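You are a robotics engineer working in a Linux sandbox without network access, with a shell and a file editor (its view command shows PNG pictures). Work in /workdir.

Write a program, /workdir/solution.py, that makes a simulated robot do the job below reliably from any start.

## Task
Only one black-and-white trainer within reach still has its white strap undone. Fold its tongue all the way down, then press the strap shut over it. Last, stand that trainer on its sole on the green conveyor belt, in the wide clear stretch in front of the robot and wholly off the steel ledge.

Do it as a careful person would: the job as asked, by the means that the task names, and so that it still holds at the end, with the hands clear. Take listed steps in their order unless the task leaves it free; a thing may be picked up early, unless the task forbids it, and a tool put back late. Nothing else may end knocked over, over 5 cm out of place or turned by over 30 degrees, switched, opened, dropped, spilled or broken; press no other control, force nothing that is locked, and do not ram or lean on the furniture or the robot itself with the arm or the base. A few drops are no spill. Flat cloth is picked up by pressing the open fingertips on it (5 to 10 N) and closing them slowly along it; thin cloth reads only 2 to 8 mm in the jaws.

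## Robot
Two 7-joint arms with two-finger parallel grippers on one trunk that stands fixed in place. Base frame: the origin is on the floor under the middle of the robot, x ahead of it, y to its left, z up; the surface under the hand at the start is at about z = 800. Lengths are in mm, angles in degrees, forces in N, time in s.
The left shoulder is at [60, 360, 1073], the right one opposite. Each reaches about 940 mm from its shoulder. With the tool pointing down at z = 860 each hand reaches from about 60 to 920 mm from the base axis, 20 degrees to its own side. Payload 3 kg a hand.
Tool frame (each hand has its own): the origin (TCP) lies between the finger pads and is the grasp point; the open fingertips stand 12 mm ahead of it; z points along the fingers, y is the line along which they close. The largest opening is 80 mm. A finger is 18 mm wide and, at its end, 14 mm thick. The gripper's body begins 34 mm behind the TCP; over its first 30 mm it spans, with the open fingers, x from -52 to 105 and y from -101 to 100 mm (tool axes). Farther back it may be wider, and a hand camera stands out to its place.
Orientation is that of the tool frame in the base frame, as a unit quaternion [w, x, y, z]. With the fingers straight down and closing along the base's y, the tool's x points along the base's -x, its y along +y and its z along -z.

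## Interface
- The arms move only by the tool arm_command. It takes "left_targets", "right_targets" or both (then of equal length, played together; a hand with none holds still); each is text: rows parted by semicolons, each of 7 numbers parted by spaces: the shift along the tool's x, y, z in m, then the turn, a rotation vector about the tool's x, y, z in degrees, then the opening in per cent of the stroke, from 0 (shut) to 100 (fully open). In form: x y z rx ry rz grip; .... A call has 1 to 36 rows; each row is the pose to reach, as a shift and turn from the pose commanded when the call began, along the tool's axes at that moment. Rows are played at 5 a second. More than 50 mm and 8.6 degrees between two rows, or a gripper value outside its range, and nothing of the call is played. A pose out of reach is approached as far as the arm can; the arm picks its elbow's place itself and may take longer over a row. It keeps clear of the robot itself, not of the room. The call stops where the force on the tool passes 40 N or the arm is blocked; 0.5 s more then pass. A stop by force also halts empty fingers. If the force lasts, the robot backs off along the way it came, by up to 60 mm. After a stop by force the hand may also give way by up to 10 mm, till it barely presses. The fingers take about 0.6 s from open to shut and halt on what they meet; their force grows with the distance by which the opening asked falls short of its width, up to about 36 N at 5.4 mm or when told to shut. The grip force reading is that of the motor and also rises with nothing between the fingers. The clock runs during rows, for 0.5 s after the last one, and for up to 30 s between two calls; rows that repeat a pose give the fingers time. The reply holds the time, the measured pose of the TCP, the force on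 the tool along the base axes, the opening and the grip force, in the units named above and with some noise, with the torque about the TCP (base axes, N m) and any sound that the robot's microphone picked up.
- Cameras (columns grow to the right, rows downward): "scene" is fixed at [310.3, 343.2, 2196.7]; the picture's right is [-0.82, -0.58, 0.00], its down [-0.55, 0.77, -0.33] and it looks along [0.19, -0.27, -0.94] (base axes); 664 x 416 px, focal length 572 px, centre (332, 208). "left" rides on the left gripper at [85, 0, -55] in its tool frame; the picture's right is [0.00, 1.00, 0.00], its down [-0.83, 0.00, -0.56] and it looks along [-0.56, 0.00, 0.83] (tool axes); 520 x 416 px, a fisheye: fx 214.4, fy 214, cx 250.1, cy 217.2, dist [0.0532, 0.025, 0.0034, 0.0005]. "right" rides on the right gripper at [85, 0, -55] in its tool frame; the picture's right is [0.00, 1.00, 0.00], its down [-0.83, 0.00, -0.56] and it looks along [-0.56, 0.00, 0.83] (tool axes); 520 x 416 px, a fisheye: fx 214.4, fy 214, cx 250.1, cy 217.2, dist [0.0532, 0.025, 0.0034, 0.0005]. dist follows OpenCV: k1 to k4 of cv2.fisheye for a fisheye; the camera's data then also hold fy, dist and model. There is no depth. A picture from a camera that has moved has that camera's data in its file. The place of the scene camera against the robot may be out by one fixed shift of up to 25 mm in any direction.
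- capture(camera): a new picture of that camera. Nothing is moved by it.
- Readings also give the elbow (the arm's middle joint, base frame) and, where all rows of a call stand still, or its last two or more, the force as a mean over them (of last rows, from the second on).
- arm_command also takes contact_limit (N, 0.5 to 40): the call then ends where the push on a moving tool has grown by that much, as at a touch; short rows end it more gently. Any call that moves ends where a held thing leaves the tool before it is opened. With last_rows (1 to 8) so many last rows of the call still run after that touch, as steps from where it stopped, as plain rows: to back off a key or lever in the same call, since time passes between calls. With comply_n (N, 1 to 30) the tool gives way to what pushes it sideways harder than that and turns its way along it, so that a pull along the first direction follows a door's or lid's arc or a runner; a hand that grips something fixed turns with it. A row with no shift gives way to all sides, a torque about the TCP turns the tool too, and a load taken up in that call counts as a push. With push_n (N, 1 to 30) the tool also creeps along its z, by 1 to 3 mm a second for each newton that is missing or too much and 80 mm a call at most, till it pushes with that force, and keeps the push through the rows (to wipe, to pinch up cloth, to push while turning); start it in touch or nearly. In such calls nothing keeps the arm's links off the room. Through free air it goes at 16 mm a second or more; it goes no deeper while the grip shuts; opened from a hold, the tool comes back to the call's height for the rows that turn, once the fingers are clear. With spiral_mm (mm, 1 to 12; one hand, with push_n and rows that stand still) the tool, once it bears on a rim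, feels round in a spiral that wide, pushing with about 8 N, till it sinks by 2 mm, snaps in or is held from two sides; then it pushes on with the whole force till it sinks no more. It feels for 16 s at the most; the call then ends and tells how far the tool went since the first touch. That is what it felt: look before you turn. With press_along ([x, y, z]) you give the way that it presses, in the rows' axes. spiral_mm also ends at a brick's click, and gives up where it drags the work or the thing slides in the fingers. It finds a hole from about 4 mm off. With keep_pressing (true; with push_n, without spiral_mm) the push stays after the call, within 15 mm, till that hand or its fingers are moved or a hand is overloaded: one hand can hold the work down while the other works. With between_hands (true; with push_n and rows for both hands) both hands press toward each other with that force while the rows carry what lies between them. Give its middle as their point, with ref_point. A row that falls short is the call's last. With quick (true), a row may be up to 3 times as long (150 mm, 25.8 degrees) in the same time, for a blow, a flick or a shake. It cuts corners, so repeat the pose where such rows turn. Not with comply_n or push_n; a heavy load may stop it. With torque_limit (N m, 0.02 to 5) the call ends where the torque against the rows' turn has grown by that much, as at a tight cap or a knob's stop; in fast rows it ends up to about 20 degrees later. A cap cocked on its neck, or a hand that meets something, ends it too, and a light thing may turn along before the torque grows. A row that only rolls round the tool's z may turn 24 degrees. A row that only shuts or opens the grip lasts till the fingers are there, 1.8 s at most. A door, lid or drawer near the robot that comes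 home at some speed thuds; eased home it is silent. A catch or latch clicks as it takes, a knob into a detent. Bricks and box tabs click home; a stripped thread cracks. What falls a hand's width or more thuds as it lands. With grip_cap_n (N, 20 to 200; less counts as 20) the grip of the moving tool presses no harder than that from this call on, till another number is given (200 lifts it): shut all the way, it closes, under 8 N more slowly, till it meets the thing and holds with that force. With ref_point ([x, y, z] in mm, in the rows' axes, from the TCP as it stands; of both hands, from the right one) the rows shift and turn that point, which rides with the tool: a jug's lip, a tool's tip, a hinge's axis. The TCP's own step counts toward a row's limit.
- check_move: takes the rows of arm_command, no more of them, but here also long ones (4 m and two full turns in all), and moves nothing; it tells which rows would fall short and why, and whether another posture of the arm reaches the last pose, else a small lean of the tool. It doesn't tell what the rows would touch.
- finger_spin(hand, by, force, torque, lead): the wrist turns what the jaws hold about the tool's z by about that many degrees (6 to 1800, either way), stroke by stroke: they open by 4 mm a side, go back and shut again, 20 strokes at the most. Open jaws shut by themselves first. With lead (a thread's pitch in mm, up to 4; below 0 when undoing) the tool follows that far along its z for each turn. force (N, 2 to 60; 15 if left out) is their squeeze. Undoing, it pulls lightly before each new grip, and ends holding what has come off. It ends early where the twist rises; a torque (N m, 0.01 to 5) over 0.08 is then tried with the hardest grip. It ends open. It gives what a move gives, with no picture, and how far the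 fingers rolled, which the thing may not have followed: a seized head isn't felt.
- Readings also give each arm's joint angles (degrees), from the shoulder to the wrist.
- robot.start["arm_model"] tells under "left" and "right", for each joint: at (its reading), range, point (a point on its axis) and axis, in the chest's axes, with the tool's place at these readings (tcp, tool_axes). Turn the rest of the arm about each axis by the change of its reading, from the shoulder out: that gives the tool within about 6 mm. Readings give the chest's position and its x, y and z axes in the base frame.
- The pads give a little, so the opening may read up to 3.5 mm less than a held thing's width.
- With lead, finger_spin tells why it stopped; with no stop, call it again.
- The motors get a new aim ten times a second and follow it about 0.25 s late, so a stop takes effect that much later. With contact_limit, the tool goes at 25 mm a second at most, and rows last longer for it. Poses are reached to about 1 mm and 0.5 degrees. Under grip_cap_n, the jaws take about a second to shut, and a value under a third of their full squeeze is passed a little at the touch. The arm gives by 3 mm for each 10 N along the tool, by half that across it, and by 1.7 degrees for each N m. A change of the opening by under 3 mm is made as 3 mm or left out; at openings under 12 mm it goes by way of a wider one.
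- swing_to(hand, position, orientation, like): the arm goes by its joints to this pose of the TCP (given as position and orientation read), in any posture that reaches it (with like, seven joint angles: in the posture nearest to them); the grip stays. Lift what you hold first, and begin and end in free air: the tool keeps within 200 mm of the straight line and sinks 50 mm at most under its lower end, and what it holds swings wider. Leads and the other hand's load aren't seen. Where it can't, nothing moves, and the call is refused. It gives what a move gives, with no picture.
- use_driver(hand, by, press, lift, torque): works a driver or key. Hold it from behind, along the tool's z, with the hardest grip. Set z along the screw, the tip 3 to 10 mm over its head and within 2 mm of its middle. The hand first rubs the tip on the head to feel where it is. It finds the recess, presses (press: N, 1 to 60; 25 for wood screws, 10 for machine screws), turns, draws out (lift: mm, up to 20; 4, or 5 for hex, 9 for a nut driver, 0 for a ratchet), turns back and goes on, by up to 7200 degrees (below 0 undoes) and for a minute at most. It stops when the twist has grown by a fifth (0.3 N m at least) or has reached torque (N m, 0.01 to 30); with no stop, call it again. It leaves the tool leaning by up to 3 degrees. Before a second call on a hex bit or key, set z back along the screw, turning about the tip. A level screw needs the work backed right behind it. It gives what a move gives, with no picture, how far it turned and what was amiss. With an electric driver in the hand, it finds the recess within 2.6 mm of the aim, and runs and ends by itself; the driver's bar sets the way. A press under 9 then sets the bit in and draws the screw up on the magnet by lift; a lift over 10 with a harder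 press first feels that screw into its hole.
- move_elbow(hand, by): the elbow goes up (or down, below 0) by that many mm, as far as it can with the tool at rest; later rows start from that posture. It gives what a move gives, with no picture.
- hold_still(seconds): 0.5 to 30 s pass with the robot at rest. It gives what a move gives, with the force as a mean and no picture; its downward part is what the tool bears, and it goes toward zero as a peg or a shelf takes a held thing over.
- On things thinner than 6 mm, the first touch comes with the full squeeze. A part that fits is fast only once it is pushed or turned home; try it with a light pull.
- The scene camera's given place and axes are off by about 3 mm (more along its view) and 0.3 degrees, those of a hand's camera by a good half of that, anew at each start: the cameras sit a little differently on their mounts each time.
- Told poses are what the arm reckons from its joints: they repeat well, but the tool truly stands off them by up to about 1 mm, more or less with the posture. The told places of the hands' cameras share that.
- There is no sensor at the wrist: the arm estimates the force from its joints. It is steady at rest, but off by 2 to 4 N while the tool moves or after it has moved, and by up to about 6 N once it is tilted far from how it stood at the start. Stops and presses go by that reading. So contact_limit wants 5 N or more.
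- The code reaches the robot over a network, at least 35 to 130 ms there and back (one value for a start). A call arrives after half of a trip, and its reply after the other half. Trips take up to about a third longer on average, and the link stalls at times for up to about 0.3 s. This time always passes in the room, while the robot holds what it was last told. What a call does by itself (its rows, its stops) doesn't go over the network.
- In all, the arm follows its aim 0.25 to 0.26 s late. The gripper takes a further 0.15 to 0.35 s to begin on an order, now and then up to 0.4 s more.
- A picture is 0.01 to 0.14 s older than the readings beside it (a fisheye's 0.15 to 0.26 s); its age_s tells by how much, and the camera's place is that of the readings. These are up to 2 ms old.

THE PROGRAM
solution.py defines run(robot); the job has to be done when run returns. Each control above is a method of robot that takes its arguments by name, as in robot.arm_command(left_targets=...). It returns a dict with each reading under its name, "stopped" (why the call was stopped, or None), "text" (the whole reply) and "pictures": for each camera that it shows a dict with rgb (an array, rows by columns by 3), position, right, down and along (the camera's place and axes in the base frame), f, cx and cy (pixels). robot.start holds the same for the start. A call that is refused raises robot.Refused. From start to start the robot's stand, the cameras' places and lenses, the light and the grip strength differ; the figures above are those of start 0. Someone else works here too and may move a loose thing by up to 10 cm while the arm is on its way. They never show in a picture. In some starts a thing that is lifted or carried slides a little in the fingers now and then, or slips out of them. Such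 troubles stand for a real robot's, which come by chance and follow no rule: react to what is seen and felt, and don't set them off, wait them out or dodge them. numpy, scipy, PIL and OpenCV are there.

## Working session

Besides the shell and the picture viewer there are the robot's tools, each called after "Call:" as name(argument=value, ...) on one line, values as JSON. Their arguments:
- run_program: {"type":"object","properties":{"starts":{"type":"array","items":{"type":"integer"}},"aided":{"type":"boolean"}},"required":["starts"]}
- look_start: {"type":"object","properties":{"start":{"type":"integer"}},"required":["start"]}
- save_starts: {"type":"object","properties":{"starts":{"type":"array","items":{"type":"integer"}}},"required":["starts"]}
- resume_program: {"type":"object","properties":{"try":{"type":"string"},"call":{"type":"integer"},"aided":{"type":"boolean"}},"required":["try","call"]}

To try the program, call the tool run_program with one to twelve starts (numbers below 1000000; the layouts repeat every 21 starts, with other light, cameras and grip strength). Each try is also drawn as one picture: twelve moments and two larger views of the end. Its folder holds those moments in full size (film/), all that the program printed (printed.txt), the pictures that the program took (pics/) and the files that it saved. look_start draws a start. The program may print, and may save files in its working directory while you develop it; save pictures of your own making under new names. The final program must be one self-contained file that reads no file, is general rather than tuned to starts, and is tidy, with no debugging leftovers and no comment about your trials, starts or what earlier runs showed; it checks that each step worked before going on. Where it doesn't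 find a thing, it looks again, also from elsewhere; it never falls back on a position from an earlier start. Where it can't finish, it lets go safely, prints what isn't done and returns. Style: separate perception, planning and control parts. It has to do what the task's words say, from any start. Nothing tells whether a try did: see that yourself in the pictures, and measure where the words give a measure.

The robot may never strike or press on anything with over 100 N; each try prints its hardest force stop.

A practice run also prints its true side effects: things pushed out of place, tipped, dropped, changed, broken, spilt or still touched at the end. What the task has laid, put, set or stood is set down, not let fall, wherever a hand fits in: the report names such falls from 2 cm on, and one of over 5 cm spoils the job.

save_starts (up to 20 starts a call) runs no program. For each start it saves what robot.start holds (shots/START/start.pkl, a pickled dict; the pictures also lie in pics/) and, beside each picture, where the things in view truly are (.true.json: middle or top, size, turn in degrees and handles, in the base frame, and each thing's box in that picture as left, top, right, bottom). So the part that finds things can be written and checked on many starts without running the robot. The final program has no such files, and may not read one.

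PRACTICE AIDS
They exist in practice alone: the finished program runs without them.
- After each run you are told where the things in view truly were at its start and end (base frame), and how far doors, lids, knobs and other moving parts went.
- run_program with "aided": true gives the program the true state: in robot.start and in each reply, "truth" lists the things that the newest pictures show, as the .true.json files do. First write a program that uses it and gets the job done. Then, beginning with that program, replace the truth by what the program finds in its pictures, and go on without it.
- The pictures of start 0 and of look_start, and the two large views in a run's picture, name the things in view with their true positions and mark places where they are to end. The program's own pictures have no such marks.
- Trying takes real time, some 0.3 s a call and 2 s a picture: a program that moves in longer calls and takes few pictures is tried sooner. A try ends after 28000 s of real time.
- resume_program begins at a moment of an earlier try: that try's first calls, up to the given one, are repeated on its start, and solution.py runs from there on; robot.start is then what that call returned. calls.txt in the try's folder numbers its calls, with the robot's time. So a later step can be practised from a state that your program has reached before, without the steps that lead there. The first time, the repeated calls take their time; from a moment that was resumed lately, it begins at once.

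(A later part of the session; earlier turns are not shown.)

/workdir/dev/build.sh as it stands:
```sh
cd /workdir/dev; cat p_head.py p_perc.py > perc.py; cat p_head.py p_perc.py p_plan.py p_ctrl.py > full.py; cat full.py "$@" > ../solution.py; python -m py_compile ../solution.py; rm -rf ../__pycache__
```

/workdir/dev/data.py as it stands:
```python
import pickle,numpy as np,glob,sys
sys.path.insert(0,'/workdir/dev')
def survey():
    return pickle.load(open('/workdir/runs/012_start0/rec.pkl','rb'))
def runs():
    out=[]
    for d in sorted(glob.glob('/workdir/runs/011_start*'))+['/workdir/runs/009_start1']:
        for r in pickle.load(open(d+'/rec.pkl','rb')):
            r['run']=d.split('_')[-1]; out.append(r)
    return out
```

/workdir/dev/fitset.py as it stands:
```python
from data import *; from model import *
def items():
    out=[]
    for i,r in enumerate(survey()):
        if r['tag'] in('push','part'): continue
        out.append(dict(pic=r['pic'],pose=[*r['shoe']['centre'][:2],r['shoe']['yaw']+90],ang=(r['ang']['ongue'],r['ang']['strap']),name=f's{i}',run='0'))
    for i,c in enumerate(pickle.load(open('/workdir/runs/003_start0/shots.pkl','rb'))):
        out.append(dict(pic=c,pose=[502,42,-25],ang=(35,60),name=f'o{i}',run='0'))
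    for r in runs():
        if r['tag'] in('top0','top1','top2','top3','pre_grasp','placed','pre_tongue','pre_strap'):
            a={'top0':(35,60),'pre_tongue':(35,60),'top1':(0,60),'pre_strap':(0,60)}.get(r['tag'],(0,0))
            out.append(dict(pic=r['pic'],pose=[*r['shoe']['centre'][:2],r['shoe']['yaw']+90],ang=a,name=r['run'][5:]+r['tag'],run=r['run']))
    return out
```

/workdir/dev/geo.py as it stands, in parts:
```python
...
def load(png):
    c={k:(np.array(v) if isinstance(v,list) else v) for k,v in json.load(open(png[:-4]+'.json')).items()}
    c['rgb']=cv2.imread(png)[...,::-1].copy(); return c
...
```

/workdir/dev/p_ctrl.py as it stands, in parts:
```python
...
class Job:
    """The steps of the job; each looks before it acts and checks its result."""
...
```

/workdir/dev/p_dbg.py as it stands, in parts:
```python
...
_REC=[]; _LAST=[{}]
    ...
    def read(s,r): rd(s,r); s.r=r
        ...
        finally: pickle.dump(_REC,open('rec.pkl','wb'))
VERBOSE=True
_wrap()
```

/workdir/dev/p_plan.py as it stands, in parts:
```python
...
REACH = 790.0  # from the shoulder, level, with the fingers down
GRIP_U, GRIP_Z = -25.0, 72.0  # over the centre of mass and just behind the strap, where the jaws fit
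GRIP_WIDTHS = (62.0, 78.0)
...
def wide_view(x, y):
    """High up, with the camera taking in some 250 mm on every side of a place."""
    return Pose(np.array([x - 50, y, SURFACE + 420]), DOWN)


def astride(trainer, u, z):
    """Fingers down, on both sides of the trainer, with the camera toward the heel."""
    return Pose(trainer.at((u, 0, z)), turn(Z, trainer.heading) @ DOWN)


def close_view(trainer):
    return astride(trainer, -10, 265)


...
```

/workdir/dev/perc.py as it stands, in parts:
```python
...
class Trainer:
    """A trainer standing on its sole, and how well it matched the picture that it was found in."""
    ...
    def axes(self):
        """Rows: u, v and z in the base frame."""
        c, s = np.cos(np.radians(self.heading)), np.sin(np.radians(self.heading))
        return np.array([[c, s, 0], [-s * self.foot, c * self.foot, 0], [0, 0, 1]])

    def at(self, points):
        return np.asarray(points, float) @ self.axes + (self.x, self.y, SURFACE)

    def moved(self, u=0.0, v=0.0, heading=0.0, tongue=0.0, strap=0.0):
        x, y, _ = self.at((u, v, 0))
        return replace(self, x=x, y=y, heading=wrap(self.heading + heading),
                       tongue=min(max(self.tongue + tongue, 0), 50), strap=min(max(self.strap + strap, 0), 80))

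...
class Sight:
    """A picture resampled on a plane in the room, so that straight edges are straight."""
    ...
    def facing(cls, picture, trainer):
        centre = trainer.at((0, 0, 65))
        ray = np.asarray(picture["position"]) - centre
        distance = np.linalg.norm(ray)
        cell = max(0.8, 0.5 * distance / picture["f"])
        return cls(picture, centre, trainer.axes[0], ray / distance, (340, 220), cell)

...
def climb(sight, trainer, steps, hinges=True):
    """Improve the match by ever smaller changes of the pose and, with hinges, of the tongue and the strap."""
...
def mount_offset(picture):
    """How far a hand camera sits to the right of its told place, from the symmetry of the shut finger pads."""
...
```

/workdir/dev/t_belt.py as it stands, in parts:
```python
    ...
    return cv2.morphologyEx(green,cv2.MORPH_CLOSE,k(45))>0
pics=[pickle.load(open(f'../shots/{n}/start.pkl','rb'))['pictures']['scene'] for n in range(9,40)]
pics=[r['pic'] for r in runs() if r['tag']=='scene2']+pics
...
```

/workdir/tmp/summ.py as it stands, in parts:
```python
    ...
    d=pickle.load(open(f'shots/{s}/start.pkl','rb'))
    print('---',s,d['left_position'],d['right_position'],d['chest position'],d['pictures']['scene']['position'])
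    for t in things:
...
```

Call:
run_program(starts=[2], aided=true)

```text
start 2: the program ran to its end; ended at 109 s after 55 calls; force stops 0; side effects: none; picture: runs/014_start2/film.png
truly, at the start (base frame, mm): shoe tongue middle [510.0, -11.0, 898.0], turned to 35.0 degrees (shut 0.0, open 75.0); hook-and-loop strap middle [484.0, -52.0, 891.0], turned to 60.0 degrees (shut 0.0, open 88.0); medium black-and-white left trainer middle [502.0, -8.0, 853.0], turned -115.0 degrees; conveyor belt top [850.0, 30.0, 800.0], turned -90.0 degrees; strap end middle [492.0, -35.0, 946.0], turned to 48.0 degrees (shut 0.0, open 70.0); medium shoe form middle [478.0, 210.0, 855.0], turned -67.0 degrees; large shoe form middle [457.0, 358.0, 883.0], turned -86.0 degrees; medium shoe form middle [478.0, 210.0, 848.0], turned -67.0 degrees; large shoe form middle [457.0, 358.0, 875.0], turned -86.0 degrees; outer side of the collar middle [662.0, 276.0, 874.0], turned to -0.0 degrees (shut 0.0, open 28.0); large shoe form middle [457.0, 358.0, 867.0], turned -86.0 degrees; medium shoe form middle [478.0, 210.0, 841.0], turned -67.0 degrees; small shoe form middle [459.0, 275.0, 838.0], turned -84.0 degrees; inner side of the collar middle [691.0, -228.0, 872.0], turned to -0.0 degrees (shut 0.0, open 28.0); large shoe form middle [457.0, 358.0, 860.0], turned -86.0 degrees; medium shoe form middle [478.0, 210.0, 834.0], turned -67.0 degrees
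truly, at the end (base frame, mm): shoe tongue middle [791.0, 28.0, 880.0], turned to -0.0 degrees (shut 0.0, open 75.0); hook-and-loop strap middle [798.0, 10.0, 885.0], turned to -0.0 degrees (shut 0.0, open 88.0); medium black-and-white left trainer middle [795.0, 27.0, 853.0], turned -90.0 degrees; conveyor belt top [850.0, 30.0, 800.0], turned -90.0 degrees; large shoe form middle [450.0, 535.0, 898.0], turned -74.0 degrees; large shoe form middle [450.0, 535.0, 890.0], turned -74.0 degrees; medium shoe form middle [461.0, 425.0, 891.0], turned -89.0 degrees; large shoe form middle [450.0, 535.0, 883.0], turned -74.0 degrees; medium shoe form middle [461.0, 425.0, 884.0], turned -89.0 degrees; large shoe form middle [481.0, -447.0, 883.0], turned -94.0 degrees; medium shoe form middle [461.0, 425.0, 876.0], turned -89.0 degrees; large shoe form middle [481.0, -447.0, 875.0], turned -94.0 degrees; medium shoe form middle [461.0, 425.0, 869.0], turned -89.0 degrees; large shoe form middle [481.0, -447.0, 867.0], turned -94.0 degrees; large shoe form middle [457.0, 358.0, 883.0], turned -86.0 degrees; medium shoe form middle [461.0, 425.0, 862.0], turned -89.0 degrees
truly, parts that move: shoe tongue turns from 0 (shut) to 75 (open) degrees: 35 at the start, -0 to 35 on the way, -0 at the end; hook-and-loop strap turns from 0 (shut) to 88 (open) degrees: 60 at the start, -0 to 60 on the way, -0 at the end; strap end turns from 0 (shut) to 70 (open) degrees: 48 at the start, -0 to 48 on the way, -0 at the end; outer side of the collar turns from 0 (shut) to 28 (open) degrees: -0 at the start, -0 to -0 on the way, -0 at the end; inner side of the collar turns from 0 (shut) to 28 (open) degrees: -0 at the start, -0 to -0 on the way, -0 at the end; shoe tongue turns from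 0 (shut) to 75 (open) degrees: 35 at the start, 35 to 35 on the way, 35 at the end; hook-and-loop strap turns from 0 (shut) to 88 (open) degrees: 60 at the start, 60 to 60 on the way, 60 at the end; hook-and-loop strap turns from 0 (shut) to 88 (open) degrees: -0 at the start, -0 to -0 on the way, -0 at the end
.0 stopped in row 23 (right hand): the force on the t
  t=50 r [ 483  -46 1004] err=[-0.7  0.2 -0.6] F=[1.1, -1.9, -0.7] o=0.0 
  t=53 r [ 491   -4 1065] err=[ 0.9 -0.3  0. ] F=[1.7, -1.6, -0.4] o=0.0 
53 r see (499.2,-8.2,-25.2) t0 s2 m0.92 err [-0.2 -1.4] -0.2 [-0.0, -0.0, -0.0]
  t=56 r [ 682   -1 1214] err=[-7.7 -1.1 -5.9] F=[0.4, -0.5, -2.1] o=0.0 
spot (np.float64(798.0), np.float64(28.0)) 244
  t=60 r [ 398 -480 1151] err=[-1.5 -0.4  0.7] F=[0.1, -1.4, 0.5] o=0.0 
  t=63 l [ 490   -5 1065] err=[-0.3 -0.8  0. ] F=[-0.3, 1.6, -0.5] o=0.0 
63 l see (504.2,-9.4,-25.2) t0 s0 m0.93 err [ 4.8 -0.4] -0.2 [-0.0, -0.0, -0.0]
  t=66 l [ 490   -4 1065] err=[0.  0.4 0. ] F=[-0.3, 1.6, -0.5] o=79.4 
  t=67 l [481   1 939] err=[-0.8 -0.  -0.8] F=[0.0, 0.1, 0.9] o=79.4 
  glimpse m0.90 off 1.0 True
  t=71 l [482   2 872] err=[0.5 0.9 0.3] F=[0.1, 0.6, 1.3] o=79.4 
  t=73 l [482   2 872] err=[-0.3 -0.3  0.1] F=[0.0, 0.3, 1.3] o=72.4 
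  t=74 l [482   2 887] err=[ 0.   0.4 -0.1] F=[1.0, -0.8, -1.8] o=72.4 
  t=77 l [579  11 886] err=[ 0.5  0.6 -0.5] F=[-0.2, 1.1, -1.8] o=70.9 
  t=78 l [578  11 876] err=[-0.2  0.1  8.8] F=[1.1, -0.2, -1.2] o=70.9 stopped in row 6 (left hand): the force on the too
  t=80 l [578  11 876] err=[0.  0.  0.1] F=[0.9, -0.2, 0.8] o=79.9 
  t=83 l [ 579   11 1005] err=[-0.4  0.  -0.1] F=[0.5, -0.2, -0.9] o=79.9 
  t=84 l [ 593    7 1065] err=[-0.2 -0.1  0.1] F=[0.7, 0.1, 0.2] o=79.9 
84 l see (601.7,2.0,-16.9) t0 s0 m0.93 err [ 3.1 -1.1] -0.9 [-0.0, -0.0, -0.0]
  t=86 l [578   9 940] err=[ 0.6  0.1 -0.4] F=[0.8, -0.3, 2.6] o=79.9 
  glimpse m0.91 off 0.0 True
  t=89 l [578   9 872] err=[ 0.4 -0.  -0.1] F=[0.1, -0.5, 2.3] o=79.9 
  t=91 l [578  10 872] err=[-0.1  0.2  0. ] F=[-0.6, 0.4, 1.9] o=72.4 
  t=92 l [577  10 888] err=[-0.4  0.6  0.6] F=[0.8, 1.5, -1.7] o=72.4 
  t=95 l [674  18 887] err=[-0.7 -0.4 -0.3] F=[0.5, 0.2, -2.0] o=72.4 
  t=97 l [774  28 886] err=[ 1.2  0.5 -0.8] F=[-0.8, 0.0, -0.4] o=72.4 
  t=99 l [774  28 872] err=[-0.1 -0.9  5.1] F=[1.1, 0.4, -0.2] o=72.4 stopped in row 8 (left hand): the force on the too
  t=101 l [774  28 872] err=[-0.1  0.   0. ] F=[0.8, 0.5, 1.7] o=79.9 
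  t=103 l [ 774   28 1005] err=[-0.7  0.1  0. ] F=[1.0, 0.0, 0.8] o=79.9 
  t=104 l [ 778   28 1020] err=[-11.6   1.  -45.4] F=[-0.4, 0.6, 1.9] o=79.9 
104 l see (798.1,26.3,-0.2) t0 s0 m0.94 err [ 3.1 -0.7] -0.2 [-0.0, -0.0, -0.0]
Done: the trainer stands fastened on the belt.
  t=109 l [ 400  481 1150] err=[-0.3  0.6 -0.1] F=[0.6, 0.7, 0.6] o=79.9
```

```bash
cd /workdir; head -32 runs/014_start2/printed.txt
```

```text
  t=2 l [ 400  480 1150] err=[0.1 0.  0.5] F=[1.1, 0.3, -1.0] o=79.9 
  t=4 l [ 400  480 1151] err=[-0.1  0.2  0.1] F=[1.1, 0.3, -0.8] o=0.0 
  t=7 r [ 400 -480 1150] err=[-0.4  0.2 -0.1] F=[-1.5, -0.5, -1.0] o=79.9 
  t=10 r [ 400 -480 1150] err=[0.1 0.1 0.1] F=[-1.6, -0.6, -1.1] o=0.0 
  t=16 r [ 495   -3 1066] err=[0.8 0.4 1.2] F=[-1.7, -1.1, -1.1] o=0.0 
16 r see (500.0,-8.3,-25.0) t38 s60 m0.93 err [-1.7 -1.1] 0.0 [35.0, 60.0, 48.0]
  t=20 r [ 562   18 1011] err=[ 0.5 -0.2  0.2] F=[0.0, -1.2, 1.0] o=0.0 
  glimpse m0.85 off 2.2 True
  t=24 r [547 -14 935] err=[-0.4 -0.8  0. ] F=[-0.4, -1.2, -1.3] o=0.0 
  glimpse m0.72 off 4.6 True
  t=29 r [505   7 904] err=[1.1 0.2 2.6] F=[3.1, -2.4, 4.5] o=0.0 
  t=31 r [ 524   49 1003] err=[-1.2 -0.  -2.3] F=[0.0, -0.9, -0.5] o=0.0 
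  t=34 r [ 491   -3 1065] err=[-0.2  0.6 -0.3] F=[-0.7, -2.1, 0.1] o=0.0 
34 r see (499.6,-8.1,-24.8) t0 s60 m0.92 err [-0.4 -0.2] 0.2 [-0.0, 60.0, 48.0]
  t=38 r [ 467  -84 1021] err=[ 0.1  0.1 -0.2] F=[-1.4, 0.2, 0.0] o=0.0 
  glimpse m0.77 off 2.2 True
  t=43 r [470 -78 924] err=[-0.  -0.5  0.2] F=[0.4, -0.7, -0.9] o=0.0 
  glimpse m0.72 off 4.5 True
  t=48 r [495 -22 905] err=[-0.7 -1.4  9. ] F=[0.3, -1.8, 1.2] o=0.0 stopped in row 23 (right hand): the force on the t
  t=50 r [ 483  -46 1004] err=[-0.7  0.2 -0.6] F=[1.1, -1.9, -0.7] o=0.0 
  t=53 r [ 491   -4 1065] err=[ 0.9 -0.3  0. ] F=[1.7, -1.6, -0.4] o=0.0 
53 r see (499.2,-8.2,-25.2) t0 s2 m0.92 err [-0.2 -1.4] -0.2 [-0.0, -0.0, -0.0]
  t=56 r [ 682   -1 1214] err=[-7.7 -1.1 -5.9] F=[0.4, -0.5, -2.1] o=0.0 
spot (np.float64(798.0), np.float64(28.0)) 244
  t=60 r [ 398 -480 1151] err=[-1.5 -0.4  0.7] F=[0.1, -1.4, 0.5] o=0.0 
  t=63 l [ 490   -5 1065] err=[-0.3 -0.8  0. ] F=[-0.3, 1.6, -0.5] o=0.0 
63 l see (504.2,-9.4,-25.2) t0 s0 m0.93 err [ 4.8 -0.4] -0.2 [-0.0, -0.0, -0.0]
  t=66 l [ 490   -4 1065] err=[0.  0.4 0. ] F=[-0.3, 1.6, -0.5] o=79.4 
  t=67 l [481   1 939] err=[-0.8 -0.  -0.8] F=[0.0, 0.1, 0.9] o=79.4 
  glimpse m0.90 off 1.0 True
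  t=71 l [482   2 872] err=[0.5 0.9 0.3] F=[0.1, 0.6, 1.3] o=79.4 
  t=73 l [482   2 872] err=[-0.3 -0.3  0.1] F=[0.0, 0.3, 1.3] o=72.4 
```

View /workdir/runs/014_start2/film.png

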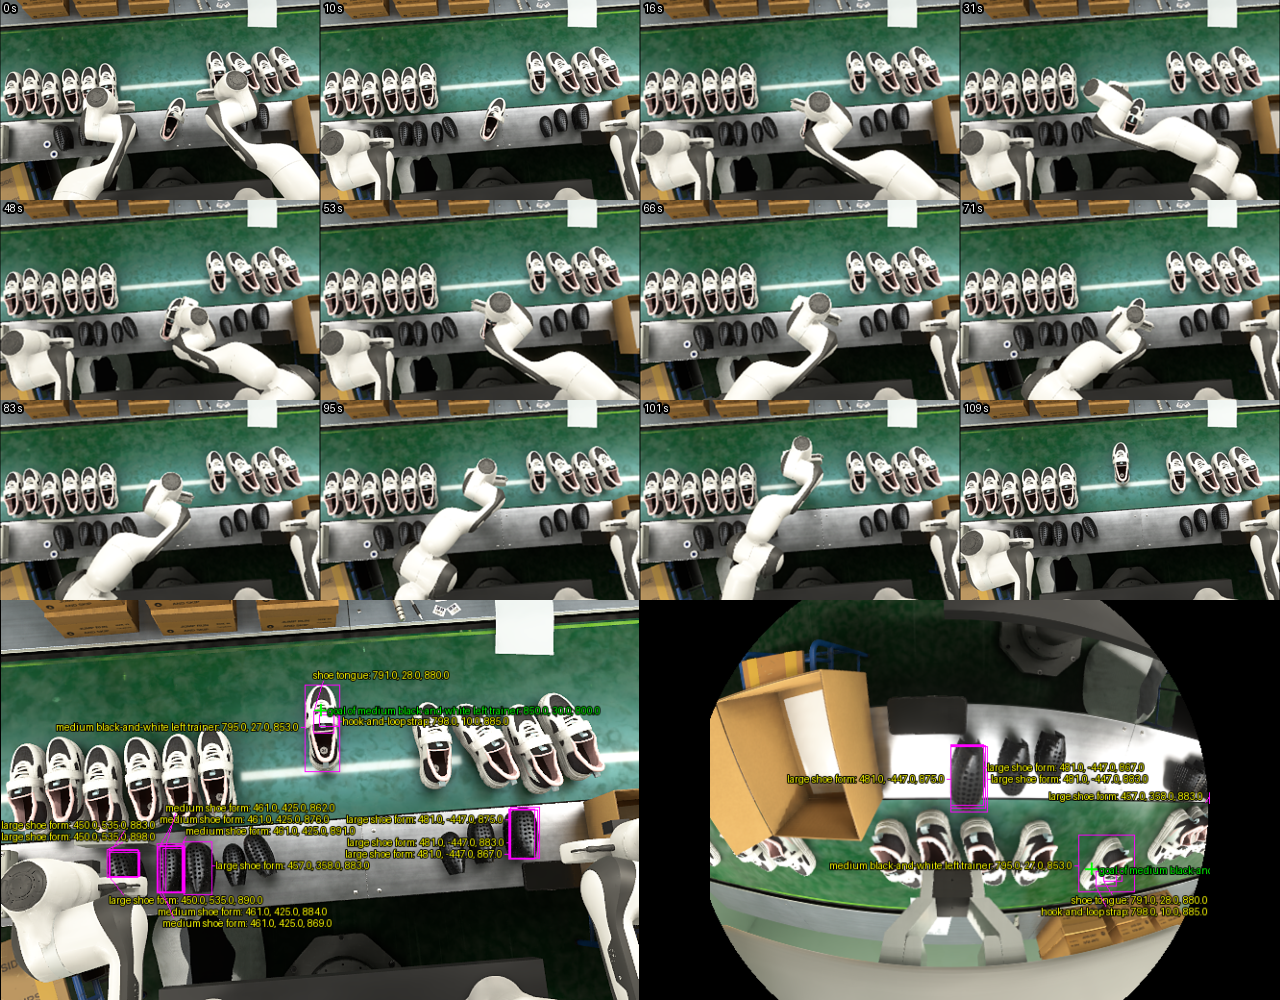

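```bash
cd /workdir/dev; cat > t_cal.py <<'E'
from fitset import items; import perc as P, numpy as np, cv2, pickle
def offs(picture):
    tone = np.sqrt(picture["rgb"].mean(axis=2)).astype(np.float32)
    pad_row = picture["cy"] + 0.39 * picture["fy"]
    s=-P.mount_offset(picture)*picture['f']/95
    w=cv2.getRectSubPix(tone,(41,25),(picture['cx']+s,pad_row+4))
    prof=w[:,[1,2,3,-2,-3,-4]].mean(1); d=np.gradient(prof); k=d.argmax()
    lo=max(k-2,0); dd=np.maximum(d[lo:k+3],0); kk=lo+(dd*np.arange(len(dd))).sum()/dd.sum()
    return s,kk-12,d[k],np.sort(np.r_[d[:max(k-3,0)],d[k+4:]])[-1]
A=[]
for it in items():
    if it['name'].endswith(('top0','top2')):
        T=P.Trainer(*it['pose'],1,*it['ang']); r=P.climb(P.Sight.facing(it['pic'],T),T,(2,1,.5,.25))
        e=(r.at((0,0,0))-T.at((0,0,0)))@T.axes[1]; o=offs(it['pic'])
        print(it['name'],round(e,2),np.round(o,2)); A.append((e,o[1]))
A=np.array(A); c=np.polyfit(A[:,1],A[:,0],1); print(c,A[:,0].std(),(A[:,0]-np.polyval(c,A[:,1])).std())
for r in pickle.load(open('../runs/014_start2/rec.pkl','rb'))[:2]: print(offs(r['pic']))
E
python t_cal.py
```

```text
19top0 -0.5 [-2.5   1.29  1.49  0.19]
19top2 -1.0 [-2.5   1.25  1.63  0.2 ]
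2top0 -2.0 [1.25 4.03 1.84 0.19]
2top2 -1.0 [1.25 4.01 1.93 0.16]
3top0 -2.25 [-3.5  -1.21  1.98  0.05]
3top2 -1.75 [-3.5  -1.12  2.03  0.06]
4top0 -3.0 [-0.5   1.79  1.09  0.09]
4top2 -3.0 [-0.75  1.83  1.1   0.14]
5top0 -1.01 [ 2.   -4.48  1.72  0.09]
5top2 -0.5 [ 2.   -4.5   1.78  0.09]
6top0 -1.0 [-1.    2.44  1.87  0.08]
6top2 -1.0 [-1.    2.45  1.83  0.08]
7top0 2.0 [-0.75  1.01  2.3   0.15]
7top2 3.5 [-0.75  1.06  2.33  0.19]
8top0 -0.5 [-4.25  0.01  1.81  0.06]
8top2 -0.0 [-4.25  0.07  1.8   0.04]
1top0 -1.0 [ 1.5  -2.73  1.9   0.14]
1top2 -1.5 [ 1.5  -2.74  1.8   0.16]
[-0.01660773 -0.85716818] 1.5285121351791395 1.5279449722651604
(np.float64(-1.25), np.float64(5.476316422286068), np.float32(1.9368858), np.float32(0.15824652))
(np.float64(1.75), np.float64(3.9229225412452564), np.float32(1.3229337), np.float32(0.39731503))
```

```bash
cd /workdir/dev; python - <<'E'
s=open('p_plan.py').read()
s=s.replace("GRIP_U, GRIP_Z = -25.0, 72.0","GRIP_U, GRIP_Z = -26.0, 72.0").replace("return astride(trainer, -10, 265)","return astride(trainer, -20, 230)").replace("SURFACE + 420","SURFACE + 390")
open('p_plan.py','w').write(s)
s=open('p_dbg.py').read().replace("VERBOSE=True","VERBOSE=False"); open('p_dbg.py','w').write(s)
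import pickle,numpy as np
L=[round(pickle.load(open(f'../shots/{n}/start.pkl','rb'))['left_position'][0],1) for n in range(9,17)]
B=[(6,0),(-6,0),(0,6),(0,-6),(4,4),(-4,4),(4,-4),(-4,-4)]
open('p_bias.py','w').write(f'''
_B={dict(zip(L,B))!r}
_lc=Job.look_closely
def _biased(s,g):
    t=_lc(s,g)
    if t is None: return t
    x0=s.robot.start['left_position'][0]; b=_B[min(_B,key=lambda k:abs(k-x0))]
    if not hasattr(s,'said'): s.said=1; print('BIAS',b)
    T=[x for x in _REC[-1]['truth'] if x['name']=='medium black-and-white left trainer' and np.hypot(x['centre'][0]-t.x,x['centre'][1]-t.y)<50][0]
    return replace(t,x=T['centre'][0],y=T['centre'][1]).moved(*b)
Job.look_closely=_biased
still_in_place=lambda p,t:True
ATTEMPTS=2
''')
print(L)
E
sh build.sh p_dbg.py p_bias.py
```

```text
[558.6, 604.3, 545.4, 487.2, 480.6, 534.5, 618.5, 552.2]
```

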